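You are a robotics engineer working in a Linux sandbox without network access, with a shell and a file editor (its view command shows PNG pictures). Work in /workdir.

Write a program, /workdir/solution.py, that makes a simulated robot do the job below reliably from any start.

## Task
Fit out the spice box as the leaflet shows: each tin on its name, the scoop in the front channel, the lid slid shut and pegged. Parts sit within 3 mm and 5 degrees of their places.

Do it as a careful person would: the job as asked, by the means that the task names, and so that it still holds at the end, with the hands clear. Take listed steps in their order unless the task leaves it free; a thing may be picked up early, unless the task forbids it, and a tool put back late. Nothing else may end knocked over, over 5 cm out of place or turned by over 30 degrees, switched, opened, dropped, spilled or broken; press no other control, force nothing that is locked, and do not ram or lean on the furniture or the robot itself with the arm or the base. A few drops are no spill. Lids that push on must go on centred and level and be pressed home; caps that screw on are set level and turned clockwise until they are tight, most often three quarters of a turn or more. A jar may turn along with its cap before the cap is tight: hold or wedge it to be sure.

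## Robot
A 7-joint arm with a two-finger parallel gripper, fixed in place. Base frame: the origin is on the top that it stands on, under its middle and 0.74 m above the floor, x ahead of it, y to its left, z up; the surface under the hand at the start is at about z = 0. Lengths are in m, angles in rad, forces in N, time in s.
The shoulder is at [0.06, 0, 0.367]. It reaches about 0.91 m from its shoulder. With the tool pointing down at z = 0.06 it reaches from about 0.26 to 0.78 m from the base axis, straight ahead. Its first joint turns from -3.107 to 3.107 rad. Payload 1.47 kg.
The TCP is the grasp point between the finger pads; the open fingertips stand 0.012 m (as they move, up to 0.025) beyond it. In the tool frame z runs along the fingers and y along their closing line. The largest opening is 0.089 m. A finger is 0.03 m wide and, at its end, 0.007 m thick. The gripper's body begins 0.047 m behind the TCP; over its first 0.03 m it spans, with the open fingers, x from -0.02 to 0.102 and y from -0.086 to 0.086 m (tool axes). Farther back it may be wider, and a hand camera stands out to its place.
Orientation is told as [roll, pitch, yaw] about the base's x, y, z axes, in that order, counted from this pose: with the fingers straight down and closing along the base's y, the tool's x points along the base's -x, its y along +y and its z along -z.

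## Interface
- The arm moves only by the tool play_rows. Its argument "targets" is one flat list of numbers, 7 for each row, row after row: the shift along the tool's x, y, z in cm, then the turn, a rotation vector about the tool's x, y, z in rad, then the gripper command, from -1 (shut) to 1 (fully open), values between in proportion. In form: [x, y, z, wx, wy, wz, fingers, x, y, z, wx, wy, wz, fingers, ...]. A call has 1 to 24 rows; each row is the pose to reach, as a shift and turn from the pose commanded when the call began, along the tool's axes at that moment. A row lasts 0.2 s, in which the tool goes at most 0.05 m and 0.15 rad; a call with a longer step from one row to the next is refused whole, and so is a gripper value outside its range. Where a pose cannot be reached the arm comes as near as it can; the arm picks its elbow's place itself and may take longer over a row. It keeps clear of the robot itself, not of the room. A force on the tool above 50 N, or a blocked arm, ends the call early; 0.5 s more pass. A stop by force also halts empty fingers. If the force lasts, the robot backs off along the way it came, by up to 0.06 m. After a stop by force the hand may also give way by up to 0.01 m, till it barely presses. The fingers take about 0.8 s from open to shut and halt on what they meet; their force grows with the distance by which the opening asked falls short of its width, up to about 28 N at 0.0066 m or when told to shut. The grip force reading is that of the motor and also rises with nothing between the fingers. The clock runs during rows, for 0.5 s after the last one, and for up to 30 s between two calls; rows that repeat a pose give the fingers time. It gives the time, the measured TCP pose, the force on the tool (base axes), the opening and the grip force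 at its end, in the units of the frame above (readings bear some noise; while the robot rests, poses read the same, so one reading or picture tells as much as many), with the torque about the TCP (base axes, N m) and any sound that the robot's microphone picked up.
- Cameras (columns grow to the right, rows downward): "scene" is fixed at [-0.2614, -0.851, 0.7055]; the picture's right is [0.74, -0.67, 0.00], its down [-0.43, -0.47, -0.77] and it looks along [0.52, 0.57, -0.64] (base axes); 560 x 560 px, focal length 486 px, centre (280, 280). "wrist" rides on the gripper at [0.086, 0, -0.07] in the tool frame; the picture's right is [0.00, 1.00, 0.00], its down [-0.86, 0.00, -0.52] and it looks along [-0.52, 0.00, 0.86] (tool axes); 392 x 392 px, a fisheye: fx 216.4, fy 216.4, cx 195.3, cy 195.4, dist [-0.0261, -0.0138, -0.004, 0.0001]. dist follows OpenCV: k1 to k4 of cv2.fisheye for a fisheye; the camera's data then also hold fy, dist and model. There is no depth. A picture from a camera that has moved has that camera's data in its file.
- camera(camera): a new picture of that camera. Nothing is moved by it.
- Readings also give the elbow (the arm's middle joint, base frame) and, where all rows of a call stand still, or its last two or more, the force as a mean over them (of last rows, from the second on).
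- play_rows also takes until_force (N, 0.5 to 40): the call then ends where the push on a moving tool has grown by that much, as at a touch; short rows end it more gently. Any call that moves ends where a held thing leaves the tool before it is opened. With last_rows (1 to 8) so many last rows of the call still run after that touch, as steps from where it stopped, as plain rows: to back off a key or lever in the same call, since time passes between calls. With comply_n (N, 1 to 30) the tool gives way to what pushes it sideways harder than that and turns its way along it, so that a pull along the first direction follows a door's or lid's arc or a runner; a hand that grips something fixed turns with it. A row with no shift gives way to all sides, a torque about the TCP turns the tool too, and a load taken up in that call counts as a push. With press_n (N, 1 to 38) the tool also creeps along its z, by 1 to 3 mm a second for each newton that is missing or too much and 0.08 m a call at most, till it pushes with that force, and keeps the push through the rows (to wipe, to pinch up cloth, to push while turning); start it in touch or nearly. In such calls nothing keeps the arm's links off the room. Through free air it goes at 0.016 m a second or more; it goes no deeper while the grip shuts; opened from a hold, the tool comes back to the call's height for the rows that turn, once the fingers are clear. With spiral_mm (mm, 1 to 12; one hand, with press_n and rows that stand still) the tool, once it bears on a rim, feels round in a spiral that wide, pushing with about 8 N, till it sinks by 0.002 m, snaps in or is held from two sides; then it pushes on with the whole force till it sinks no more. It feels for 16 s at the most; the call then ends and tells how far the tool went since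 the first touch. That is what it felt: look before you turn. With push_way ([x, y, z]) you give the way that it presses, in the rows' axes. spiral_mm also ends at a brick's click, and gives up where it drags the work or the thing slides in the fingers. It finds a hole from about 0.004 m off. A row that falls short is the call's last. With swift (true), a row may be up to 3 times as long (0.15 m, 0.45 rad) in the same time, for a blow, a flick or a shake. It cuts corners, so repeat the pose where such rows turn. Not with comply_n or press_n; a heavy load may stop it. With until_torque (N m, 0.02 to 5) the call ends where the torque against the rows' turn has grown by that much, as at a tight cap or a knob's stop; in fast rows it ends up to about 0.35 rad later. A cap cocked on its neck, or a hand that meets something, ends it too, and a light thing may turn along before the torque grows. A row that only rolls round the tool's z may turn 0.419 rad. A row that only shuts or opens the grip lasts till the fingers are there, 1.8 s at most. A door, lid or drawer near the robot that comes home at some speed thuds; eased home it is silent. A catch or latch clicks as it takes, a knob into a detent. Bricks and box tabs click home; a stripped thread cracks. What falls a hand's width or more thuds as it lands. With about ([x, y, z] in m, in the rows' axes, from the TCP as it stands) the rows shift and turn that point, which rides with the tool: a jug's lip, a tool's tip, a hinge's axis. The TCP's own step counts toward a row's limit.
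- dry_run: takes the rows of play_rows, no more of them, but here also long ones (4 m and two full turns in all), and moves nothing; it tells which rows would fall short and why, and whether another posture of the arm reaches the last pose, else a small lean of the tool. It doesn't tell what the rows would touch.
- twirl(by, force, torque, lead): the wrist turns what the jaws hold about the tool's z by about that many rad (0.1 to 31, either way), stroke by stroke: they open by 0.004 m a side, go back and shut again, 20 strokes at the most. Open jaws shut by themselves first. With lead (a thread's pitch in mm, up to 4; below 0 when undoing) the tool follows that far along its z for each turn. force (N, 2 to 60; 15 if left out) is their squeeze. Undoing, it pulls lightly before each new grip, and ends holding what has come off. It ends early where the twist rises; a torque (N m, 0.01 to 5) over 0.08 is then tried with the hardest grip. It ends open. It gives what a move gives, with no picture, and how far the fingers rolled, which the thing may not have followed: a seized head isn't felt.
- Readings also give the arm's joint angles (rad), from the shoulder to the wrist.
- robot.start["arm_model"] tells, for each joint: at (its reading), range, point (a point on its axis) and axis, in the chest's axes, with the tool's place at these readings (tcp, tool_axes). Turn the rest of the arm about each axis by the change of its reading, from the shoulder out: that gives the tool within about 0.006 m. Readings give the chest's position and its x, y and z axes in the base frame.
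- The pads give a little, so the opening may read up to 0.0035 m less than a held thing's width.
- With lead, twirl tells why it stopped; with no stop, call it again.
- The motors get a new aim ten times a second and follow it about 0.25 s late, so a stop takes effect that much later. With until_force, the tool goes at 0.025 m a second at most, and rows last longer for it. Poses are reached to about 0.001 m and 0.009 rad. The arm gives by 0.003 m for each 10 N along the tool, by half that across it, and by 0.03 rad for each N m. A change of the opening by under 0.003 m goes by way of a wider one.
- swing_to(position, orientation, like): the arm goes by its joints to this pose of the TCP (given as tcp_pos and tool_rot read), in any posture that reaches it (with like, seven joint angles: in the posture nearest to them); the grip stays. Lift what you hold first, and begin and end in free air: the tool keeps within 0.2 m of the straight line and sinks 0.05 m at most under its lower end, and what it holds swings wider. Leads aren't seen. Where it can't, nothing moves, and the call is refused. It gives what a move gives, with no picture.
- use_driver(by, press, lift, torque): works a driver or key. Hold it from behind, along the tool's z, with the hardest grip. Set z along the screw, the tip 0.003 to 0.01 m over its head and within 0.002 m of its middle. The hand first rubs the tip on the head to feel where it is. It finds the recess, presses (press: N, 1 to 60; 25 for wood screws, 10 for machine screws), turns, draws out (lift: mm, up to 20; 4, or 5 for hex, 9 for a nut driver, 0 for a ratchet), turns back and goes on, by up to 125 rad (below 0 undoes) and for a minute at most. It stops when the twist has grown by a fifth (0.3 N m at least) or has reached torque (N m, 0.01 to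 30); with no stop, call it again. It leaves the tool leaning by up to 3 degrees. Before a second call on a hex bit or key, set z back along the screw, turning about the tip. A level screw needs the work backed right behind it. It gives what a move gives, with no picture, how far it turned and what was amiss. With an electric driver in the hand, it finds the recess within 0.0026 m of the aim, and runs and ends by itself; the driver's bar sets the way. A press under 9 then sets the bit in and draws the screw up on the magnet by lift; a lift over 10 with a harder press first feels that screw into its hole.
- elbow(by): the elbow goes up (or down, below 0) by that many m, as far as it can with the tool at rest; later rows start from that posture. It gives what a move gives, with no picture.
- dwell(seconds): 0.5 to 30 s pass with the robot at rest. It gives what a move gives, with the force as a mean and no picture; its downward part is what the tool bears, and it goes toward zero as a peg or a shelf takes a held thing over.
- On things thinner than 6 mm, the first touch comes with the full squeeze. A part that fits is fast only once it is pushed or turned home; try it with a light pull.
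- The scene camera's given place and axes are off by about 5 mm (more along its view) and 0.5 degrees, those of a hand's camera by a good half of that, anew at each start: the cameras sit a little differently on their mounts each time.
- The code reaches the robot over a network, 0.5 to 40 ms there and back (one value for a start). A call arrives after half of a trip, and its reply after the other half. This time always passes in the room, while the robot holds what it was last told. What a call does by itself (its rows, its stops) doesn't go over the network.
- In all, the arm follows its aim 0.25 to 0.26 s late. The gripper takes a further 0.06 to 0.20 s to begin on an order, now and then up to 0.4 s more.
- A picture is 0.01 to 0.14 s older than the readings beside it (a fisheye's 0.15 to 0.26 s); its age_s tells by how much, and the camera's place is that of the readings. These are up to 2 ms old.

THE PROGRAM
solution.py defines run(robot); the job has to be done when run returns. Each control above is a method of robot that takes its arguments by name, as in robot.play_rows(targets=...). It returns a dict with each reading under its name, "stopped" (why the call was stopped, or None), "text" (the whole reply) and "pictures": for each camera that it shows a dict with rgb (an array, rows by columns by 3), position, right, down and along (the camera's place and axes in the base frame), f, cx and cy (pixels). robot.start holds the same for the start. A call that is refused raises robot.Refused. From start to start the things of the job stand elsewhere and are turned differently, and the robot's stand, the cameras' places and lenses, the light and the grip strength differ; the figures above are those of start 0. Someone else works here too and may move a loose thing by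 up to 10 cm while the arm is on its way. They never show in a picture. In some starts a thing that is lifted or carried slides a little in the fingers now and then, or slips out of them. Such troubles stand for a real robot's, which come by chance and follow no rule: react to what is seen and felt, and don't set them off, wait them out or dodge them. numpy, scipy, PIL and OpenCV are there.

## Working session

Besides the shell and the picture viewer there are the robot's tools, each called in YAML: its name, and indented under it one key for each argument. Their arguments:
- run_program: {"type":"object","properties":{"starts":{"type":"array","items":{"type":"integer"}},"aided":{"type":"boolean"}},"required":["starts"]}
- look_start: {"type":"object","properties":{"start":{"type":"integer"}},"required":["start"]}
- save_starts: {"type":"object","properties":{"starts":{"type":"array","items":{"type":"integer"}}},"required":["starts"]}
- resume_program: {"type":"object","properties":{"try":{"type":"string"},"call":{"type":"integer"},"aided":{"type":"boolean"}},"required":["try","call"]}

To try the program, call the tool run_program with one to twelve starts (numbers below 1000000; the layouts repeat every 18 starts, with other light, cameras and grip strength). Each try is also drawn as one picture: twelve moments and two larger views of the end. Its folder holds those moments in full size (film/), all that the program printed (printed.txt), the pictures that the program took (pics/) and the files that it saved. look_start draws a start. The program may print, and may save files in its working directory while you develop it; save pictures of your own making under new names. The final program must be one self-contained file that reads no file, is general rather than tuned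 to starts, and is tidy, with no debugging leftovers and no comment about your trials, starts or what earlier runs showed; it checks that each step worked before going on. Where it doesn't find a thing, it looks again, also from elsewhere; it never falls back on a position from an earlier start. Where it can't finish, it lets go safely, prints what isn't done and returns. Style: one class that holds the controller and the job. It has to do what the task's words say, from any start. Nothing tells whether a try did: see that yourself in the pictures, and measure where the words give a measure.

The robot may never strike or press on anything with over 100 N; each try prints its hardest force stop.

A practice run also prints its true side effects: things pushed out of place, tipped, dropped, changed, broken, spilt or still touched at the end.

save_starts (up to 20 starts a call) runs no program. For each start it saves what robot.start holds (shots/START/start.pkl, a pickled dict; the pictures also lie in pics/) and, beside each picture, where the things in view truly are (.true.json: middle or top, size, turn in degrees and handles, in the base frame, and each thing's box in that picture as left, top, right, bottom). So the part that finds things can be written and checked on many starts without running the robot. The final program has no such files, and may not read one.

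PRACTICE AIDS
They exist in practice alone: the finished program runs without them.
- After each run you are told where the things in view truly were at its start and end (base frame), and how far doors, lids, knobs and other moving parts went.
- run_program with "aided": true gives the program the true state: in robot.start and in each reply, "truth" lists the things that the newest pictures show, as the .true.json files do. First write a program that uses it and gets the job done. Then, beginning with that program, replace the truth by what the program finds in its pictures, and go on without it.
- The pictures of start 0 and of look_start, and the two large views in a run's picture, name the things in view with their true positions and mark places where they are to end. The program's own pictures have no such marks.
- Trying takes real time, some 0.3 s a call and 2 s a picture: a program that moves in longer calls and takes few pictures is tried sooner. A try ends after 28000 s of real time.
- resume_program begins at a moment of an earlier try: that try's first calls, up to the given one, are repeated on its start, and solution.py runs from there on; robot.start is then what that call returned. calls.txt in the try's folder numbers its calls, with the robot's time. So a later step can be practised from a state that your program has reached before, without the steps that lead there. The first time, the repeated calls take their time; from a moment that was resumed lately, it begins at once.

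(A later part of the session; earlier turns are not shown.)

```bash
cd /workdir; cat src/arm.py
```

```text
    def __init__(self, robot):
        self.robot = robot
        self.state = robot.start
        self.opening = OPEN
        self.mount = np.eye(4)      # correction of the wrist camera's given frame
        self.box = None
        self.room = []              # (model, pose) of the leaflet and the walls, once seen
        self.fitted = []            # (model, pose in the box's frame)
        self.boards = []            # (model, pose)
        self.clips = []             # (model, pose) of the holders that dividers were taken from
        self.overview = []
        self.emptied = []           # spots that were cleared after the overview was taken
        self.parked = []            # spots where a part was laid down or lost since
        self.blocked = []           # poses of the hand at which taking a part has failed
        self.held = None            # name of the part in the fingers
        self.grasp = None           # how it was taken
        self.gripped = None         # its pose in the hand's frame, as taken
        self.carried = None         # the same as last measured
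        self.standing = None        # pose of a divider that was stood on end
        self.ceiling = 0.0          # height to keep above meanwhile
        self.last_seen = None       # where the part of this step left the fingers

    # --------------------------------------------------------------------- arm

    @property
    def hand(self):
        return frame(self.state['tcp_pos'], *self.state['tool_rot'][::-1])

    def rows(self, poses):
        back, out, turn = inv(self.hand), [], np.zeros(3)
        for T in poses:
            step = back @ T
            short = Rotation.from_matrix(step[:3, :3]).as_rotvec()
            long = short * (1 - 2 * np.pi / max(np.linalg.norm(short), 1e-6))
            turn = min(short, long, key=lambda w: np.linalg.norm(w - turn)) if short.any() else short
            out += [*(100 * FLIP * step[:3, 3]), *(FLIP * turn), 2 * self.opening / OPEN - 1]
        return [float(v) for v in out]

    def play(self, poses, **options):
        """Run the poses as rows; False if the call was stopped."""
        self.state = self.robot.play_rows(targets=self.rows(poses), **options)
        if self.held and (self.state['width'] < 0.5 * self.grasp.width or 'left the tool' in (self.state['stopped'] or '')):
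            raise Trouble(f'the {self.part_with()} slipped out of the fingers')
        return not self.state['stopped']

    def part_with(self):
        """Note that the held part is no longer in the fingers, and where that happened; returns its name."""
        name, self.held = self.held, None
        self.last_seen = apply(self.hand @ self.carried, SHAPES[name].middle) * (1, 1, 0)
        self.parked.append(self.last_seen)
        return name

    def route(self, goals, height=None, step=0.04, turn=0.12):
        """Poses along the way to each goal: round the robot's column, with the wrist turning the way it is free to.

        With a height, the hand rises to it before it goes across. Its lean changes straight
        from one direction to the other, since a lean that circles would wind the wrist up.
        """
        def numbers(T, near):
            local = frame(yaw=-bearing(T[:3, 3])) @ T
            return np.r_[T[:3, 3], near + wrap(angles(righted(local))[0] - near), lean_of(local)[:2]]

        def turns(leg):
            about_z = Rotation.from_rotvec(np.outer(bearing(leg), (0, 0, 1))), Rotation.from_rotvec(np.outer(leg[:, 3], (0, 0, 1)))
            return about_z[0] * Rotation.from_rotvec(np.c_[leg[:, 4:], np.zeros(len(leg))]) * about_z[1]

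        joints = self.state['joint angles']
        here, poses = numbers(self.hand, np.pi - joints[4] - joints[6]), []
        for T in goals:
            goal = numbers(T, np.pi)
            if abs(wrap(goal[3] - here[3])) < 0.1:
                goal = numbers(T, here[3])
            stops = [goal]
            if height and (np.hypot(*(goal - here)[:2]) > 0.02 or np.abs(goal - here)[3:].max() > 0.2):
                stops = [np.r_[q[:2], max(q[2], height), q[3:]] for q in (here, goal)] + stops
            for stop in stops:
                leg = np.linspace(here, stop, 61)
                if np.hypot(*(stop - here)[:2]) > 0.1:
                    least = np.minimum(np.linspace(radius(here), radius(stop), 61) + 0.1 * np.sin(np.linspace(0, np.pi, 61)), 0.25)
                    leg[:, :2] = AXIS + (leg[:, :2] - AXIS) * np.maximum(1, least / radius(leg))[:, None]
                gaps = np.linalg.norm(np.diff(leg[:, :3], axis=0), axis=1) / step, (turns(leg[1:]) * turns(leg[:-1]).inv()).magnitude() / turn
                cost = np.r_[0, np.cumsum(np.maximum(*gaps))]
                for at in np.linspace(0, cost[-1], int(np.ceil(cost[-1] - 1e-6)) + 1)[1:]:
                    q = np.array([[np.interp(at, cost, column) for column in leg.T]])
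                    poses.append(twist(np.r_[q[0, :3], turns(q).as_rotvec()[0]]))
                here = stop
        return poses or [goals[-1]]

    def go(self, goal, height=None, step=0.04, rest=0, **options):
        """Move to a pose; False if something stopped the hand on the way."""
        poses = self.route([goal], height, min(step, 0.028) if self.held else step, 0.09 if self.held else 0.12)
        poses += poses[-1:] * rest
        while poses:
            n = len(poses) if len(poses) <= 24 else 20
            if not self.play(poses[:n], **options) or np.linalg.norm((self.hand - poses[n - 1])[:3, 3]) > 0.015:
                return False
            poses = poses[n:]
        return True

    def move(self, goal, height=None, **options):
        if not self.go(goal, height, **options):
            raise Trouble(f"the arm did not get to {np.round(goal[:3, 3], 3)}: {self.state['stopped'] or 'it fell short'}")

    def clear_height(self, goal):
        """The height at which the hand and its load pass over everything on the way to a goal, the leaflet too."""
        floor = max(self.ceiling, 0.115 if self.held == 'lid' else 0.085 if self.held else 0.1)
        points = np.vstack([hand_points(self.opening), self.load()])
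        height = max(floor - (points @ T[2, :3]).min() for T in [self.hand] + self.route([goal]))
        while height < 0.33 and any(self.collides(T, self.opening, self.room, 0.02, self.load())
                                    for T in self.route([goal], height, 0.02) if T[2, 3] > height - 0.001):
            height += 0.025
        return height

    def unwind(self, ways, out=0.33):
        """Swing to a pose high up at one of some bearings, with the elbow up and the wrist unwound."""
        for way in map(float, ways):
            with suppress(self.robot.Refused):
                self.state = self.robot.swing_to(position=[float(v) for v in perch(way, out)], orientation=[0, 0, float(wrap(way + np.pi))],
                                                 like=[way, -0.5, 0, 2.4, 0, 1.2, 0])
                return

    def straighten(self):
        """Bring a hand that leans far upright, and set the wrist right if it has flipped."""
        if tilt_of(self.hand) > 0.5:
            height = max(self.clear_height(righted(self.hand)), self.hand[2, 3])
            self.move(frame((0, 0, height - self.hand[2, 3])) @ righted(self.hand), height)
        if abs(self.state['joint angles'][4]) > 2:
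            way = bearing(self.box[:3, 3])
            self.move(frame(perch(way), angles(righted(self.hand))[0] + way - bearing(self.hand[:3, 3])), 0.36)
            self.unwind(way + np.array([0, 0.3, -0.3]))
            self.note('unwound', np.round(self.state['joint angles'], 2))

    def travel(self, goal):
        """A longer move above everything, which ends with the elbow up and comes down by feel."""
        if self.box is not None and turn_of(inv(goal) @ self.hand) > 0.2:
            self.straighten()
        height = self.clear_height(goal)
        above = frame((0, 0, max(0, height - goal[2, 3]))) @ goal
        if np.hypot(*(goal - self.hand)[:2, 3]) > 0.02 or turn_of(inv(goal) @ self.hand) > 0.2 or self.hand[2, 3] > above[2, 3]:
            self.move(above, height)
            side = np.cross([*(goal[:2, 3] - AXIS) / radius(goal[:3, 3]), 0], self.state['elbow'] - np.r_[AXIS, 0])[2]
            if abs(side) > 0.09 and radius((goal @ mm(z=250))[:3, 3]) > 0.23 and tilt_of(goal) < 0.5:
                self.state = self.robot.elbow(by=0.3)
        if np.linalg.norm((self.hand - goal)[:3, 3]) > 0.002:
            self.move(goal, step=0.015, until_force=4)

    def load(self):
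        """Points of the held part in the hand's frame."""
        return apply(self.carried, SHAPES[self.held].hull) if self.held else np.zeros((0, 3))

    def settle(self, goal, within=0.4 * MM):
        """Creep up on a pose until the readings agree with it."""
        for _ in range(7):
            free = self.go(goal, step=0.015, rest=2, until_force=4)
            miss = (self.hand - goal)[:3, 3]
            if np.linalg.norm(miss) > (0.01 if free else 0.004):
                raise Trouble(f"the hand did not get to {np.round(goal[:3, 3], 3)}: {self.state['stopped']}")
            if not free or np.abs(miss[:2]).max() < within and abs(miss[2]) < 2 * within and turn_of(inv(goal) @ self.hand) < 0.009:
                break

    def touch(self, goal, force, step=0.003):
        """Go slowly toward a pose; True if the hand met something."""
        met = not self.go(goal, step=step, until_force=force)
        self.play([self.hand] * 2)
        return met

    def fingers(self, opening):
        self.opening = opening
        self.play([self.hand])
        self.play([self.hand] * 2)

    def reachable(self, goals, opening):
        """Whether the arm can travel to the first of some poses and go on through the others."""
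        before, self.opening = self.opening, opening
        rows = self.rows(self.route(goals[:1], self.clear_height(goals[0]), 0.15, 0.7) + goals[1:])
        self.opening = before
        return len(rows) <= 24 * 7 and 'every row is in reach' in self.robot.dry_run(targets=rows)['text']

    def strain(self, T):
        """How awkward a pose is for the arm: 0 is easy, and from 10 on it is not worth asking for."""
        p, up, shoulder = T[:3, 3], T[:3, 2], np.r_[AXIS, 0.367]
        radial = np.r_[(p[:2] - AXIS) / radius(p), 0]
        reach = p + 0.247 * up - 0.076 * radial - shoulder
        span = np.linalg.norm(reach)
        steep = min(1.3, 0.22 - np.arcsin(reach[2] / span) + np.arccos(np.clip((span + 0.0347 / span) / 0.7024, -1, 1)))
        # Leaning toward the forearm's own line takes the wrist through its dead centre, where it may flip.
        inward = -up @ radial
        flips = inward > np.cos(steep) - 0.04 and abs(np.cross(radial, up)[2]) < 0.6 * inward
        out = radial if flips else np.cos(steep) * radial - (0, 0, np.sin(steep))
        out = out - up * (out @ up)
        out /= np.linalg.norm(out)
        wrist = p + 0.247 * up - 0.076 * out
        return (np.interp(np.arccos(np.clip(-out @ T[:3, 0], -1, 1)) / DEG, (90, 130, 152, 160), (0, 0.3, 2, 10))
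                + np.interp(np.linalg.norm(wrist - shoulder), (0.06, 0.09, 0.15, 0.61, 0.645, 0.655), (10, 1.5, 0, 0, 1, 10))
                + 4 * flips + 10 * within(wrist[None], self.room, 0.07)[0])

    @staticmethod
    def collides(T, opening, things, margin, load=np.zeros((0, 3))):
        return within(apply(T, np.vstack([hand_points(opening), load])), things, margin).any()
```

```bash
cd /workdir; cat src/see.py
```

```text
    # ---------------------------------------------------------------- pictures

    def develop(self, picture, hand, width):
        """A picture with its camera's frame and a map for each paint."""
        rgb = picture['rgb'].astype(np.float32)
        log = np.log(cv2.GaussianBlur(rgb, (0, 0), 0.6) + 6)
        hue = np.stack([log[..., 0] - log[..., 1], log[..., 1] - log[..., 2], log.mean(2)], 2)
        hue -= np.median(hue[350:385, 120:270], axis=(0, 1))
        apart = (hue[:, :, None] - np.array(list(PAINTS.values()), np.float32)) / (0.06, 0.12, 0.45)
        label = (apart ** 2).sum(3).argmin(2)
        camera = np.eye(4)
        u, _, v = np.linalg.svd(np.array([picture['right'], picture['down'], picture['along']]).T)
        camera[:3, :3], camera[:3, 3] = u @ v, picture['position']
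        return SimpleNamespace(
            rgb=rgb, hue=hue, camera=camera, hand=hand, width=width, dist=picture['dist'],
            focal=np.array([picture['f'], picture.get('fy', picture['f'])]), centre=np.array([picture['cx'], picture['cy']]),
            paint={name: cv2.GaussianBlur((label == k).astype(np.float32), (0, 0), 0.6) for k, name in enumerate(PAINTS)})

    def eye(self, view):
        return (view.camera @ self.mount)[:3, 3]

    def project(self, view, points, mount=None):
        c = apply(inv(view.camera @ (self.mount if mount is None else mount)), points)
        r = np.hypot(c[..., 0], c[..., 1]) + 1e-9
        a = np.arctan2(r, c[..., 2])
        bent = a * np.polyval([*view.dist[::-1], 1], np.minimum(a, 1.3) ** 2)
        return view.centre + view.focal * c[..., :2] * (bent / r)[..., None]

    @staticmethod
    def sample(image, pixels, how=cv2.INTER_LINEAR):
        flat = pixels.reshape(len(pixels), -1, 2).astype(np.float32)
        values = cv2.remap(image, flat[..., 0], flat[..., 1], how)
        return values.reshape(pixels.shape[:-1] + image.shape[2:])

    @staticmethod
    def hidden(eye, points, blocks, drums=()):
        """Which points lie behind the blocks or drums, as seen from the eye."""
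        ray = points - eye
        ray[np.abs(ray) < 1e-9] = 1e-9
        out = np.zeros(points.shape[:-1], bool)
        for low, high in blocks:
            a, b = (low - eye) / ray, (high - eye) / ray
            enter, leave = np.minimum(a, b).max(-1), np.maximum(a, b).min(-1)
            out |= (enter < leave) & (leave > 0) & (enter < 0.996)
        for r, z0, z1 in drums:
            a, b = (z0 - eye[2]) / ray[..., 2], (z1 - eye[2]) / ray[..., 2]
            level = (ray[..., :2] ** 2).sum(-1)
            nearest = -(ray[..., :2] @ eye[:2]) / level
            chord = np.sqrt(np.maximum(nearest ** 2 - (eye[:2] @ eye[:2] - (0.96 * r) ** 2) / level, 0))
            enter, leave = np.maximum(np.minimum(a, b), nearest - chord), np.minimum(np.maximum(a, b), nearest + chord)
            out |= (enter < leave) & (leave > 0) & (enter < 0.996)
        return out

    def in_sight(self, view, points, others=()):
        """Which points are in the picture and not behind the hand, the robot's plate or the other things."""
        eye, pixels = self.eye(view), self.project(view, points)
        seen = (np.abs(pixels - 195.5).max(-1) < 190) & (np.linalg.norm(pixels - 195.5, axis=-1) < 208)
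        w = view.width / 2
        hand = [((-0.017, w + 0.0003, -0.03), (0.017, w + 0.012, 0.06)), ((-0.017, -w - 0.012, -0.03), (0.017, -w - 0.0003, 0.06)),
                ((-0.018, w + 0.003, -0.002), (0.018, w + 0.025, 0.06)), ((-0.018, -w - 0.025, -0.002), (0.018, -w - 0.003, 0.06)),
                ((-0.03, -0.09, 0.04), (0.03, 0.09, 0.2))]
        for T, blocks, drums in [(view.hand, np.array(hand), ()), (np.eye(4), [PLATE], ())] + [(T, s.blocks, s.drums) for s, T in others]:
            seen &= ~self.hidden(apply(inv(T), eye), apply(inv(T), points), blocks, drums)
        return seen

    def backed(self, view, points, others):
        """Which points are seen against one of the other things, so that their paint tells nothing."""
        eye, out = self.eye(view), np.zeros(points.shape[:-1], bool)
        for model, T in others:
            out |= self.hidden(apply(inv(T), eye), apply(inv(T), eye + 2 * (points - eye)), model.blocks, model.drums)
        return out

    def edges(self, model, eye):
        """Middles and half spans of the edge pieces that the thing turns to an eye, in its own frame."""
        sight = (eye - model.middle) / np.linalg.norm(eye - model.middle)
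        shown = model.normals @ sight >= 0.62 * np.abs(model.normals).sum(1)
        mid, half = [model.mid[shown]], [model.half[shown]]
        for r, z0, z1 in model.drums:
            if np.hypot(*eye[:2]) > 1.2 * r + 0.3 * abs(eye[2] - z1):
                for side in (-1, 1):
                    a = np.arctan2(eye[1], eye[0]) + side * np.arccos(r / np.hypot(*eye[:2]))
                    mid.append(lattice([r * np.cos(a)], [r * np.sin(a)], np.linspace(z0, z1, 7)[1::2]))
                    half.append(np.tile((0, 0, (z1 - z0) / 7), (3, 1)))
        mid, half = np.vstack(mid), np.vstack(half)
        free = ~self.hidden(eye, mid, model.blocks, model.drums)
        return mid[free], half[free]

    def beside(self, model, points, eye):
        """Those of the points that an eye sees clear of the thing's outline."""
        far = eye + 2 * (points - eye)
        return points[~self.hidden(eye, far, [(low - 0.002, high + 0.002) for low, high in model.blocks],
                                   [drum + (0.003, -0.002, 0.002) for drum in model.drums])]

    def trace(self, view, model, T, reach, others):
        """Look for the model's edges within reach pixels: points, pixels found, normals and weights."""
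        mid, half = self.edges(model, apply(inv(T), self.eye(view)))
        span = apply(T, mid[:, None] + half[:, None] * np.linspace(-1, 1, 7)[:, None])
        line = self.project(view, span)
        along = line[:, -1] - line[:, 0]
        keep = self.in_sight(view, span[:, ::3], others).all(1) & (np.linalg.norm(along, axis=1) > 0.3)
        mid, line, along = mid[keep], line[keep], along[keep]
        if not len(mid):
            return mid, np.zeros((0, 2)), np.zeros((0, 2)), np.zeros(0)
        normal = along[:, ::-1] * (-1, 1) / np.linalg.norm(along, axis=1)[:, None]
        s = np.arange(-reach - 1.75, reach + 1.76, 0.25)
        profile = self.sample(view.rgb, line[:, :, None] + normal[:, None, None] * s[:, None], cv2.INTER_CUBIC).mean(1)
        slope = 4 * np.linalg.norm(gaussian_filter1d(profile, 2.4, axis=1, order=1), axis=2)[:, 6:-6]
        before, at, after, s = slope[:, :-2], slope[:, 1:-1], slope[:, 2:], s[7:-7]
        merit = np.where((at >= before) & (at > after), np.sqrt(at) * np.exp(-0.5 * (s / reach) ** 2), 0)
        i, k = np.arange(len(mid)), merit.argmax(1)
        before, at, after = before[i, k], at[i, k], after[i, k]
        offset = s[k] + np.clip(0.125 * (before - after) / (before - 2 * at + after - 1e-9), -0.25, 0.25)
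        weight = np.where(merit[i, k] > 0, np.clip((at - 1.5) / 6, 0, 1), 0)
        return mid, line[:, 3] + normal * offset[:, None], normal, weight

    def fit(self, model, T, views, play, others=(), pivot=None, reaches=(3, 2, 1.5), singly=()):
        """Move the model onto its edges; play gives the likely error in mm and degrees along the pivot's axes.

        Given the poses that each view shows singly, the camera's mount is corrected until they agree.
        """
        pivot = T if pivot is None else pivot
        scale = np.r_[play, np.array([4, 4, 7, 0.4, 0.4, 0.4]) * bool(singly)] * np.tile(np.repeat([MM, DEG], 3), 2)
        free = np.flatnonzero(scale)
        mount, x = self.mount, np.zeros(12)

        def placed(x):
            return pivot @ twist((x * scale)[:6]) @ inv(pivot) @ T, mount @ twist((x * scale)[6:])

        def misses(x):
            pose, camera = placed(x)
            return np.concatenate([((self.project(v, apply(pose, mid), camera) - found) * normal).sum(1)
                                   for v, (mid, found, normal, _) in zip(views, traces)])

        for reach in reaches:
            traces = [self.trace(v, model, pose, reach, others) for v, pose in zip(views, singly or [placed(x)[0]] * len(views))]
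            weight = np.concatenate([t[3] for t in traces])
            slopes = np.stack([misses(x + 0.01 * np.eye(12)[k]) - misses(x) for k in free], 1) / 0.01
            for _ in range(6):
                miss = misses(x)
                w = weight / (1 + (miss / (0.25 * reach)) ** 2) / 0.6 ** 2
                x[free] -= np.linalg.solve(slopes.T @ (slopes * w[:, None]) + np.eye(len(free)), slopes.T @ (w * miss) + x[free])
            self.mount, singly = placed(x)[1], ()
        return placed(x)[0]

    def support(self, model, T, views, others=()):
        """How well the pictures bear a pose out, by edges and by paints, each from 0 to 1."""
        hits = []
        for view in views:
            mid, found, _, weight = self.trace(view, model, T, 1.5, others)
            hits += list(np.minimum(1, 2 * weight) * (np.linalg.norm(found - self.project(view, apply(T, mid)), axis=1) < 0.8))
        shares = []
        for points, paints, sign in model.spots:
            values = []
            for view in views:
                world = apply(T, points if sign > 0 else self.beside(model, points, apply(inv(T), self.eye(view))))
                if not len(world):
                    continue
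                shown = sum(self.sample(view.paint[p], self.project(view, world)) for p in paints)
                shown[self.backed(view, world, others if sign < 0 else ())] = 0.2
                values += list(shown[self.in_sight(view, world, others)])
            shares.append(np.mean(values) if values else 0.5)
        return (np.mean(hits), self.blend(model, shares)) if len(hits) >= 6 else (0.0, 0.0)

    @staticmethod
    def blend(model, shares):
        """One mark for the shares of each group of spots that show their paint."""
        inside = [0.05 + share for share, (_, _, sign) in zip(shares, model.spots) if sign > 0]
        outside = [1 - 0.8 * share for share, (_, _, sign) in zip(shares, model.spots) if sign < 0]
        return np.prod(inside, axis=0) ** (1 / len(inside)) * np.prod(outside, axis=0)

    def scan(self, model, rest, views, centre, reach, cell, others=(), most=3):
        """The likeliest poses within reach of a centre, for a thing that rests as given but for its yaw."""
        zenith = apply(inv(rest), rest[:3, 3] + (1e-4, 0, 5.0))
        mid, half = self.edges(model, zenith)
        mid, half = apply(rest, mid), half @ rest[:3, :3].T
        level = np.abs(half[:, 2]) < 0.85 * np.linalg.norm(half, axis=1)
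        mid, half = mid[level], half[level]
        probes = [(p, 'edge', 0, np.exp(-2j * (np.arctan2(h[1], h[0]) + np.pi / 2)) / len(mid)) for p, h in zip(mid, half)]
        for group, (points, paints, sign) in enumerate(model.spots, 1):
            points = points if sign > 0 else self.beside(model, points, zenith)
            probes += [(p, (sign, *paints), group, 1 / len(points)) for p in apply(rest, points)]
        places = np.array([probe[0] for probe in probes])
        layers = np.round(places[:, 2] / cell).astype(int)
        size = np.hypot(*places[:, :2].T).max()
        n, pad = int(reach / cell), int(size / cell) + 2
        ticks = np.arange(-n - pad, n + pad + 1) * cell
        ground = np.stack(np.meshgrid(centre[0] + ticks, centre[1] + ticks, [0.0]), -1)[:, :, 0]
        fields = {}
        for z in set(layers):
            plane = ground + (0, 0, z * cell)
            kinds = {probe[1] for probe, layer in zip(probes, layers) if layer == z}
            total, count = dict.fromkeys(kinds, 0), 0.25
            for view in views:
                pixels = self.project(view, plane)
                seen = self.in_sight(view, plane[::3, ::3], others).astype(np.float32)
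                seen = cv2.erode(cv2.resize(seen, plane.shape[:2]), np.ones((2, 2)))
                seen *= ((self.eye(view)[2] - z * cell) / np.linalg.norm(plane - self.eye(view), axis=2)).astype(np.float32) ** 2
                count = count + seen
                for kind in kinds:
                    if kind == 'edge':
                        flat = cv2.GaussianBlur(self.sample(view.rgb, pixels), (0, 0), 0.7)
                        gx, gy = cv2.Sobel(flat, -1, 1, 0) / 8, cv2.Sobel(flat, -1, 0, 1) / 8
                        value = ((gx + 1j * gy) ** 2).sum(2) / ((gx ** 2 + gy ** 2).sum(2) + 8.0 ** 2)
                    else:
                        value = self.sample(sum(view.paint[p] for p in kind[1:]), pixels)
                        if kind[0] < 0:
                            value[cv2.resize(self.backed(view, plane[::3, ::3], others).astype(np.uint8), plane.shape[:2]) > 0] = 0.2
                    total[kind] = total[kind] + seen * value
            fields.update({(z, kind): total[kind] / count for kind in kinds})
        period = model.period if tilt_of(rest) < 0.1 else 2 * np.pi
        best, best_yaw = np.full((2 * n + 1,) * 2, -1, np.float32), np.zeros((2 * n + 1,) * 2, np.float32)
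        for yaw in np.linspace(0, period, max(1, round(period * size / cell / 1.5)), endpoint=False):
            sums = np.zeros((len(model.spots) + 1, *best.shape), np.float32)
            corners = pad + np.round(apply(frame(yaw=yaw), places)[:, :2] / cell).astype(int)
            for (col, row), z, (_, kind, group, share) in zip(corners, layers, probes):
                patch = fields[z, kind][row:row + len(best), col:col + len(best)]
                sums[group] += patch * np.float32(share) if group else (patch * np.complex64(share * np.exp(-2j * yaw))).real
            score = (0.25 + sums[0]) * self.blend(model, sums[1:])
            best_yaw[score > best] = yaw
            best = np.maximum(best, score)
        found = []
        for _ in range(most):
            row, col = np.unravel_index(best.argmax(), best.shape)
            found.append((float(best[row, col]), frame(ground[pad + row, pad + col], best_yaw[row, col]) @ rest))
            cv2.circle(best, (int(col), int(row)), int(np.clip(0.5 * size, 0.01, 0.03) / cell), -1, -1)
        return found

    def shade(self, views, points):
        """The mean log brightness at some points."""
        values = [self.sample(v.hue, self.project(v, points))[self.in_sight(v, points), 2] for v in views]
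        return np.mean(np.concatenate(values)) if sum(map(len, values)) else np.nan

    def greyest(self, T, view):
        """The scoop's pose, shifted to where its outline covers the least of the box's brown wood."""
        top = MM * np.vstack([lattice(range(-54, 20, 2), (-4.5, -2, 2, 4.5), (12,)), lattice(range(21, 34, 2), range(-9, 10, 3), (12,)),
                              lattice(range(34, 55, 2), range(-9, 10, 3), (1,))])
        shifts = MM * lattice(np.arange(-28, 28.1, 0.5), np.arange(-4, 4.1, 0.5), [0])
        brown = self.sample(view.hue, self.project(view, apply(T, shifts[:, None] + top)))[..., 0]
        return T @ frame(shifts[np.clip(brown, 0.1, 0.3).mean(1).argmin()])

    def notches_right(self, name, T, views):
        """A divider's pose, turned over if its notches show on the other edge."""
        _, notches, mouth = DIVIDERS[name]
        spots = np.r_[lattice(notches, (-2.4, 2.4), 22 + (mouth - 22) * np.array([0.4, 0.6, 0.8])), lattice(notches, (0,), (mouth,))]
        trios = MM * (spots[:, None] + lattice((-7, 0, 7), (0,), (0,)))

        def contrast(pose):
            gaps = [0]
            for view in views:
                clear = ~self.hidden(apply(inv(pose), self.eye(view)), trios, SHAPES[name].blocks) & self.in_sight(view, apply(pose, trios), self.known())
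                hue = self.sample(view.hue, self.project(view, apply(pose, trios)))[clear.all(1)]
                gaps += list(np.linalg.norm(hue[:, ::2] - hue[:, 1:2], axis=2).min(1))
            return np.mean(gaps) * (1.3 if tilt_of(pose) < 0.5 else 1)
        self.note('notches', round(contrast(T), 3), round(contrast(T @ mm(z=44, roll=180)), 3))
        return max(T, T @ mm(z=44, roll=180), key=contrast)

    def hole_last(self, T, views):
        """A lid's pose turned so that its x runs toward the end with the peg hole."""
        def dip(pose):
            return self.shade(views, apply(pose, MM * ring(1, 4, 4, 85))) - self.shade(views, apply(pose, MM * lattice([85], (-8, 8), [5])))
        return min(T, T @ mm(yaw=180), key=lambda pose: np.nan_to_num(dip(pose), nan=-0.25))
```

```bash
cd /workdir; cat src/find.py
```

```text
    # ----------------------------------------------------------------- looking

    def look(self):
        self.state = self.robot.dwell(seconds=0.6)
        return self.develop(self.robot.camera(camera='wrist')['pictures']['wrist'], self.hand, self.state['width'])

    def look_at(self, point, yaw, height, slant=10, aside=0.0):
        """A picture of a point, taken with the hand at a height and near a yaw; close to the robot the hand leans outward."""
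        def stand(turn, lean):
            pivot = frame(point, bearing(point))
            T = frame((*point[:2], height), yaw + turn * DEG) @ frame((0.086 - (height + 0.07 - point[2]) * np.tan(slant * DEG), aside, 0))
            T = pivot @ mm(pitch=lean) @ inv(pivot) @ T
            wrist = (T @ mm(z=250))[:3, 3]
            shift = (wrist[:2] - AXIS) * (np.clip(radius(wrist), 0.24, 0.68) / radius(wrist) - 1)
            T[:3, 3] = (*T[:2, 3] + shift, max(height, self.ceiling + 0.02))
            while self.collides(T, self.opening, self.room + [ROBOT], 0.02):
                T[2, 3] += 0.02
            return self.strain(T) + abs(turn) / 90 + lean / 15 + 25 * np.linalg.norm(shift) + 20 * T[2, 3], T

        self.opening = self.opening if self.held else OPEN
        self.travel(min((stand(*way) for way in product(range(-180, 180, 20), (0, 12, 24))), key=first)[1])
        return self.look()

    def survey(self, out=0.33):
        """Pictures of the whole table from high up; the arm starts on them with its elbow up and its joints unwound."""
        self.fingers(OPEN)
        self.go(frame((0, 0, max(0, 0.36 - self.hand[2, 3]))) @ self.hand)
        ways = np.array([60, 20, -20, -60]) * DEG * np.copysign(1, self.hand[1, 3])
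        self.unwind(ways, out)
        views = []
        for way in ways:
            stand = frame(perch(way, out), way + np.pi, 0.45)
            if not self.collides(stand, OPEN, self.room, 0.005):
                self.travel(stand)
                views.append(self.look())
        return views

    def ground(self, views, paints, z):
        """For a grid of places at a height: the most and the mean that the views show of some paints, 0.4 if unseen."""
        grid = np.stack(np.meshgrid(np.arange(-0.15, 0.9, 0.004), np.arange(-0.9, 0.9, 0.004), [z], indexing='ij'), -1)[:, :, 0]
        seen = np.array([self.in_sight(v, grid, self.room) for v in views])
        shown = np.array([self.sample(sum(v.paint[p] for p in paints), self.project(v, grid)) for v in views]) * seen
        return grid, shown.max(0), (shown.sum(0) + 0.04) / (seen.sum(0) + 0.1)

    @staticmethod
    def best_rectangle(grid, votes, centre, cell):
        """The frame of the rectangle round a centre that gathers the most votes, and its spans in mm; cell is in mm too."""
        def rectangle(yaw):
            T = frame(centre, yaw * DEG)
            sums = np.histogram2d(*apply(inv(T), grid).reshape(-1, 3).T[:2], 240, [(-120 * cell * MM, 120 * cell * MM)] * 2, weights=votes.ravel())[0]
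            spans = [(100, 140)] * 2
            for axis in (0, 1, 0, 1):
                total = np.cumsum(np.moveaxis(sums, axis, 0)[:, slice(*spans[1 - axis])].sum(1))
                spans[axis] = (total[:100].argmin() + 1, total[140:].argmax() + 141)
            return sums[slice(*spans[0]), slice(*spans[1])].sum(), T, cell * (np.array(spans) - 120)

        rough = max(range(0, 90, 4), key=lambda yaw: rectangle(yaw)[0])
        return max(map(rectangle, range(rough - 3, rough + 4)), key=first)[1:]

    def find_walls(self, views):
        """Fit a rectangle to the table's top, and take walls to stand on its edges but for the robot's own."""
        grid, _, shown = self.ground(views, ('table',), 0.003)
        T, ((x0, x1), (y0, y1)) = self.best_rectangle(grid, shown - 0.4, self.box[:3, 3], 10)
        edges = [T @ mm(yaw=yaw) @ mm(far) for yaw, far in ((0, x1), (90, y1), (180, -x0), (270, -y0))]
        self.room += [(WALL, edge) for edge in edges if apply(inv(edge), np.r_[AXIS, 0])[0] < -0.3]

    def find_boards(self, views):
        """Fit a rectangle to each of the two boards that the parts lie on."""
        grid, _, shown = self.ground(views, ('board',), 0.01)
        shown[(np.abs(apply(inv(self.box), grid)[..., :2]) < (0.11, 0.095)).all(2)] = 0
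        mask = cv2.morphologyEx((shown > 0.45).astype(np.uint8), cv2.MORPH_OPEN, np.ones((2, 2)))
        outlines = cv2.findContours(cv2.morphologyEx(mask, cv2.MORPH_CLOSE, np.ones((7, 7))), cv2.RETR_EXTERNAL, cv2.CHAIN_APPROX_SIMPLE)[0]
        votes = mask - self.ground(views, ('table',), 0.01)[1] - 0.1
        self.boards = []
        for contour in sorted((c for c in outlines if cv2.contourArea(c) > 500), key=cv2.contourArea)[::-1][:2]:
            col, row = cv2.minAreaRect(contour)[0]
            T, spans = self.best_rectangle(grid, votes, grid[round(row), round(col)] * (1, 1, 0), 2)
            self.boards.append((slab(*np.ptp(spans, axis=1) / 2, 9), T @ mm(*spans.mean(1))))

    def free_table(self, views, without=None):
        """A function that tells how far points are from anything that stands on the table."""
        grid, shown, _ = self.ground(views, ('table', 'black'), 0.003)
        free = cv2.medianBlur((shown > 0.5).astype(np.uint8), 3)
        under = (np.abs(apply(inv(self.box), grid)[..., :2]) < (0.101, 0.086)).all(2)
        free[under] = without == 'box'
        room = cv2.distanceTransform(cv2.morphologyEx(free, cv2.MORPH_CLOSE, np.ones((3, 3))), cv2.DIST_L2, 5) * 0.004

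        def gap(points):
            i, j = np.moveaxis(np.round((points[..., :2] - grid[0, 0, :2]) / 0.004).astype(int), -1, 0)
            return room[np.clip(i, 0, room.shape[0] - 1), np.clip(j, 0, room.shape[1] - 1)]
        return gap

    def contents(self):
        """What may hide an edge in or near the box."""
        things = [(model, self.box @ T) for model, T in self.fitted]
        return things + ([(SHAPES[self.held], self.hand @ self.carried)] if self.held else [])

    def box_alone(self, model, view, middle):
        """The box's pose as one picture shows it, whatever the error in the camera's mount."""
        T = self.scan(model, np.eye(4), [view], middle, 0.12, 0.003, most=1)[0][1]
        ray = self.eye(view) - T[:3, 3]
        fits = [self.fit(model, frame(ray / ray[2] * rise * MM) @ T, [view], (5, 5, 5, 0.5, 0.5, 3), reaches=(4, 3, 2, 1.5)) for rise in range(-16, 17, 8)]
        return max(fits, key=lambda pose: self.support(model, pose, [view])[0])

    def calibrate(self, middle):
        """Correct the camera's mount by pictures of the empty box from all round; returns the box's pose and the pictures."""
        model = SHAPES['empty box']
        views = [self.look_at(middle, bearing(middle) + turn * DEG, z, slant)
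                 for turn, z, slant in ((60, 0.2, 12), (130, 0.16, 25), (180, 0.24, 8), (230, 0.16, 12), (300, 0.2, 25))]
        poses = [self.box_alone(model, view, middle) for view in views]
        agree = [k for k, T in enumerate(poses) if np.linalg.norm((T - poses[-1])[:2, 3]) < 0.035 and turn_of(inv(T) @ poses[-1]) < 0.07]
        if len(agree) < 4:
            raise Trouble('the pictures of the box do not agree')
        views, level = [views[k] for k in agree], frame(poses[-1][:3, 3] * (1, 1, 0), angles(poses[-1])[0])
        return self.fit(model, level, views, (10, 10, 0, 0, 0, 3), reaches=(3, 3, 2, 1.5, 1.5), singly=[poses[k] for k in agree]), views

    def find_box(self, views):
        """Find the box in a survey and measure its pose from close by; the first time, the camera is calibrated on it."""
        model = SHAPES['box' if self.fitted else 'empty box']
        for _, guess in self.scan(model, np.eye(4), views, (0.36, 0), 0.6, 0.004, self.room, most=2):
            if not self.room:
                self.room = [(SHAPES['leaflet'], T) for mark, T in
                             self.scan(SHAPES['leaflet'], np.eye(4), views, guess[:2, 3], 0.55, 0.008, most=1) if mark > 0.12]
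            middle, before = guess[:3, 3] + (0, 0, 0.04), (self.box, self.mount)
            if self.box is None:
                self.box, close = self.calibrate(middle)
            else:
                self.box = self.facing(guess)
                close = [self.look_at(middle, bearing(middle) + np.pi, 0.24, 8)]
                self.track_box(close[0])
            if self.support(model, self.box, close, self.contents())[0] > 0.7:
                return
            self.box, self.mount = before
        raise Trouble('the box was not found')

    def facing(self, T):
        """A pose found for the box, turned to face the way that the box did before."""
        return min(T, T @ mm(yaw=180), key=lambda pose: turn_of(inv(self.box) @ pose))

    def track_box(self, view):
        """Bring the box's pose up to date from a picture; False if it does not show the box near where it was."""
        model, before = SHAPES['box'], self.box
        for reach in (0, 0.03, 0.13):
            if reach:
                found = self.scan(model, np.eye(4), [view], before[:2, 3], reach, 0.0025, self.contents()[len(self.fitted):], most=1)
                self.box = self.facing(found[0][1])
            self.box = self.fit(model, self.box, [view], (3, 3, 0, 0, 0, 2), self.contents(), reaches=(4, 3, 2, 1.5))
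            if self.support(model, self.box, [view], self.contents())[0] > 0.6:
                return True
        self.box = before
        return False

    def see_box(self, view):
        """Track the box, from higher up if need be; False if the hand had to move for it."""
        if self.track_box(view):
            return True
        for height in (0.22, 0.3):
            if self.track_box(self.look_at(self.box[:3, 3], angles(self.hand)[0], height, 5)):
                return False
        if self.held:
            raise Trouble('the box is no longer in sight')
        self.find_box(self.survey())
        return False

    def take_stock(self, views):
        """Find the boards in a survey and take nearer pictures of each."""
        self.find_boards(views)
        self.overview, self.emptied, self.parked = views + self.view_boards(), [], []

    def view_boards(self):
        middles = sorted((T[:3, 3] for _, T in self.boards), key=lambda p: np.linalg.norm(p - self.hand[:3, 3]))
        return [self.look_at(middle, bearing(middle) + turn * DEG, 0.26, 12) for middle in middles for turn in (125, 235)]

    def known(self):
        """All that stands in a known place and may hide a loose part."""
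        return self.room + [(SHAPES['box'], self.box)] + self.contents()

    def levels(self, name, point, reach):
        """The heights in mm of the flat tops that a part may rest on within reach of a point."""
        boxed = (np.abs(apply(inv(self.box), point)[:2]) < np.array([0.095, 0.08]) + reach).all()
        off = min([(np.abs(apply(inv(T), point)[:2]) - board.blocks[0, 1, :2]).max() for board, T in self.boards] or [0])
        return (([16, 10] if name == 'scoop' else [10]) * int(boxed or off < reach + 0.06) + [0] * int(off > -reach - 0.02)
                + {'scoop': [38], 'lid': [58.1, 69], 'peg': [63.1]}.get(name, []) * int(boxed))

    def mark(self, name, T, views):
        """How well the pictures bear a part's pose out; 0 for a pose inside the table, the box or a part that is fitted already."""
        model, inner = SHAPES[name], apply(inv(self.box) @ T, SHAPES[name].middle)
        if apply(T, model.hull)[:, 2].min() < -0.003 or within(apply(T, model.spots[0][0]), self.known(), 0.0005).mean() > 0.25:
            return 0.0
        if name == 'peg' and (np.abs(inner[:2]) < (0.093, 0.078)).all() and (inner[2] < 0.06 or np.hypot(*inner[:2]) < 0.02):
            return 0.0
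        return np.prod(self.support(model, T, views, self.known()))

    def refine(self, name, T, views):
        """The mark and the best fit near a rough pose; the part keeps its height and its lean."""
        model, upright = SHAPES[name], tilt_of(T) < 0.6
        pivot = frame(apply(T, model.middle), angles(T)[0] if upright else 0)
        play = (3, 3, 0, 0, 0, 3 * bool(model.period or tilt_of(T) % np.pi > 0.01))
        starts = [mm(x, yaw=yaw) for x in (0, -3, 3) for yaw in (0, -2, 2)] if 'divider' in name else [np.eye(4)]
        if name == 'lid':
            T = self.hole_last(self.fit(model, T, views, play, self.known(), pivot), views)
        fits = [self.fit(model, pivot @ start @ inv(pivot) @ T, views, play, self.known(), pivot, (4, 3, 2, 1.5)) for start in starts]
        return max(((self.mark(name, T, views), T) for T in fits), key=first)

    def spot(self, name, views, point, reach, rests):
        """The best mark and pose of a part that lies in one of some ways within reach of a point; the right way up is the likeliest."""
        cell = 0.002 if reach > 0.04 else 0.0013
        rough = [guess for rest in rests for guess in self.scan(SHAPES[name], rest, views, point, reach, cell, self.known(), most=2)]
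        found = [self.refine(name, T, views) for _, T in sorted(rough, key=first, reverse=True)[:6]]
        mark, T = max(found, key=lambda fit: fit[0] * (1 - 0.18 * (name != 'peg' and tilt_of(fit[1]) > 1)))
        self.note('spot', name, round(mark, 2), T)
        return mark, T

    def inspect(self, name, views, point):
        """The mark and the pose of a part that may lie or lean in any way near a point; the first picture is from above."""
        model, kind, eye = SHAPES[name], KINDS[name], self.eye(views[0])
        resting = self.spot(name, views, point, 0.045, [laid(name, *way, z) for way in RESTS[kind] for z in self.levels(name, point, 0.03)])
        boxed = (np.abs(apply(inv(self.box), point)[:2]) < (0.14, 0.125)).all()
        # The pictures tell little about the lean of a small, shiny part, and outside the box it seldom has one.
        slight = name in ('scoop', 'peg') and not boxed
        if resting[0] > ({'scoop': 0.5, 'peg': 0.36}[name] if slight else 0.65):
            return resting
        loose = np.array([1, 1, 1, kind != 'scoop', 1, 1])
        guesses = [guess for way in RESTS[kind] + LEANS[kind] for z in [7] + [35, 62] * int(boxed)
                   for guess in self.scan(model, laid(name, *way, z), views[:1], point, 0.045, (1.3 if name == 'peg' else 2.4) * MM, self.known(), most=1)]

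        def fitted(T, play, reaches):
            T = self.fit(model, T, views, play * loose, self.known(), frame(apply(T, model.middle), angles(T)[0]), reaches)
            return self.mark(name, T, views), T

        fits = [resting]
        for _, T in sorted(guesses, key=first, reverse=True)[:12]:
            ray = eye - apply(T, model.middle)
            fits += [fitted(frame(ray / ray[2] * rise * MM) @ T, (5, 5, 5, 10, 10, 5), (7, 5, 3, 2)) for rise in (-14, -7, 0, 7, 14, 24)]
        for size in (12, 6, 3):
            best = max(fits, key=first)[1]
            middle = frame(apply(best, model.middle), angles(best)[0])
            starts = [middle @ twist(sign * size * np.repeat([0.5 * MM, DEG], 3) * np.eye(6)[k]) @ inv(middle) @ best
                      for k in np.flatnonzero(loose) for sign in (-1, 1)]
            starts += [best @ mm(z=2 * model.middle[2] / MM, roll=180)] * (kind in ('divider', 'scoop'))
            fits += [fitted(T, (3, 3, 3, 6, 6, 3), (4, 3, 2, 1.5)) for T in starts]
        mark, best = max(fits, key=first)
        if not model.period:
            best = frame(best[:3, 3], np.arctan2(best[1, 2], best[0, 2]), tilt_of(best))
        mark, best = max(resting, (mark * (0.7 if slight else 0.9), self.hole_last(best, views) if name == 'lid' else best), key=first)
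        self.note('inspect', name, round(mark, 2), best)
        return mark, best

    def guesses(self, name, views, centres, reach, most, fallen):
        """Rough poses of a part in wide pictures, the likeliest first, each in a place of its own."""
        model, ways, out = SHAPES[name], RESTS[KINDS[name]], []
        ways, others = (ways, self.known()) if fallen else (ways[:1 + (name == 'peg')], self.room + [(SOLID_BOX, self.box)])
        seen = [apply(pose, model.middle) for other, pose in self.contents() if other is model] + self.emptied * (not fallen)
        seen += [self.box[:3, 3]] * (name == 'peg')
        found = [guess for centre in centres for way in ways for z in {10} | {58.1, 63.1} & set(self.levels(name, centre, reach) * fallen)
                 for guess in self.scan(model, laid(name, *way, z), views, centre, reach, 0.003 if reach < 0.5 else 0.004, others, 3 + len(seen))]
        for mark, T in sorted(found, key=first, reverse=True):
            middle = apply(T, model.middle)
            if len(out) < most and all(np.linalg.norm((middle - p)[:2]) > 0.025 for p in seen):
                self.note('guess', name, round(mark, 2), T)
                seen.append(middle)
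                out.append(T)
        return out

    def leads(self, name):
        """Places to look for a part, and whether it may have fallen there: where it was last, then all over the table."""
        if self.last_seen is not None:
            point, self.last_seen = self.last_seen, None
            wide = self.look_at(point, angles(self.hand)[0], 0.24, 5)
            self.track_box(wide)
            yield from ((T, True) for T in self.guesses(name, [wide], [point], 0.17, 2, True) + [frame(point)])
        else:
            # The tins' knobs look much like the peg, so it is sought in new pictures.
            views = self.view_boards() if name == 'peg' else self.overview
            yield from ((T, False) for T in self.guesses(name, views, [T[:3, 3] for _, T in self.boards], 0.3, 2, False))
        for out in (0.33, 0.4):
            views = self.survey(out)
            self.find_box(views)
            self.take_stock(views)
            yield from ((T, True) for T in self.guesses(name, self.overview, [np.array([0.25, 0, 0])], 0.66, 4, True))

    def find(self, name):
        """A loose part's pose and the close pictures that show it."""
        model, ways = SHAPES[name], RESTS[KINDS[name]][:1 + (name == 'peg')]
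        if self.standing is not None:
            point = apply(self.standing, model.middle)
            views = [self.look_at(point, bearing(point) + turn * DEG, 0.17, 25) for turn in (130, 230)]
            self.track_box(views[1])
            T = self.fit(model, self.standing, views, (2, 2, 1, 2, 2, 2), self.known(), frame(point), (5, 3, 2, 1.5))
            self.note('standing', self.mark(name, T, views), T)
            if self.mark(name, T, views) > 0.22:
                return T, views
            self.standing = None
        for guess, fallen in self.leads(name):
            point, rise = apply(guess, model.middle), 0.04 * (name == 'lid')
            if not fallen:
                yaw = angles(guess)[0] if model.period else angles(self.box)[0]
                yaw = min(yaw, yaw + np.pi, key=lambda a: self.strain(frame(point, a)))
                views = [self.look_at(point, yaw, 0.15 + rise, 10, {'divider': 0.04, 'scoop': 0.05}.get(KINDS[name], 0))]
                for reach in (0.025, 0.13):
                    mark, T = self.spot(name, views, point, reach, [laid(name, *way, z) for way in ways for z in self.levels(name, point, 0)])
                    if mark > 0.45:
                        return T, views
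                point = apply(T, model.middle) if mark > 0.25 else point
            rise += max(0, point[2] - 0.04)
            views = [self.look_at(point, bearing(point) + turn * DEG, z + rise, slant) for turn, z, slant in ((180, 0.17, 3), (130, 0.14, 27), (230, 0.14, 27))]
            mark, T = self.inspect(name, views, point)
            if mark > 0.36:
                return self.notches_right(name, T, views) if name in DIVIDERS else T, views
        raise Trouble(f'the {name} was not found')
```

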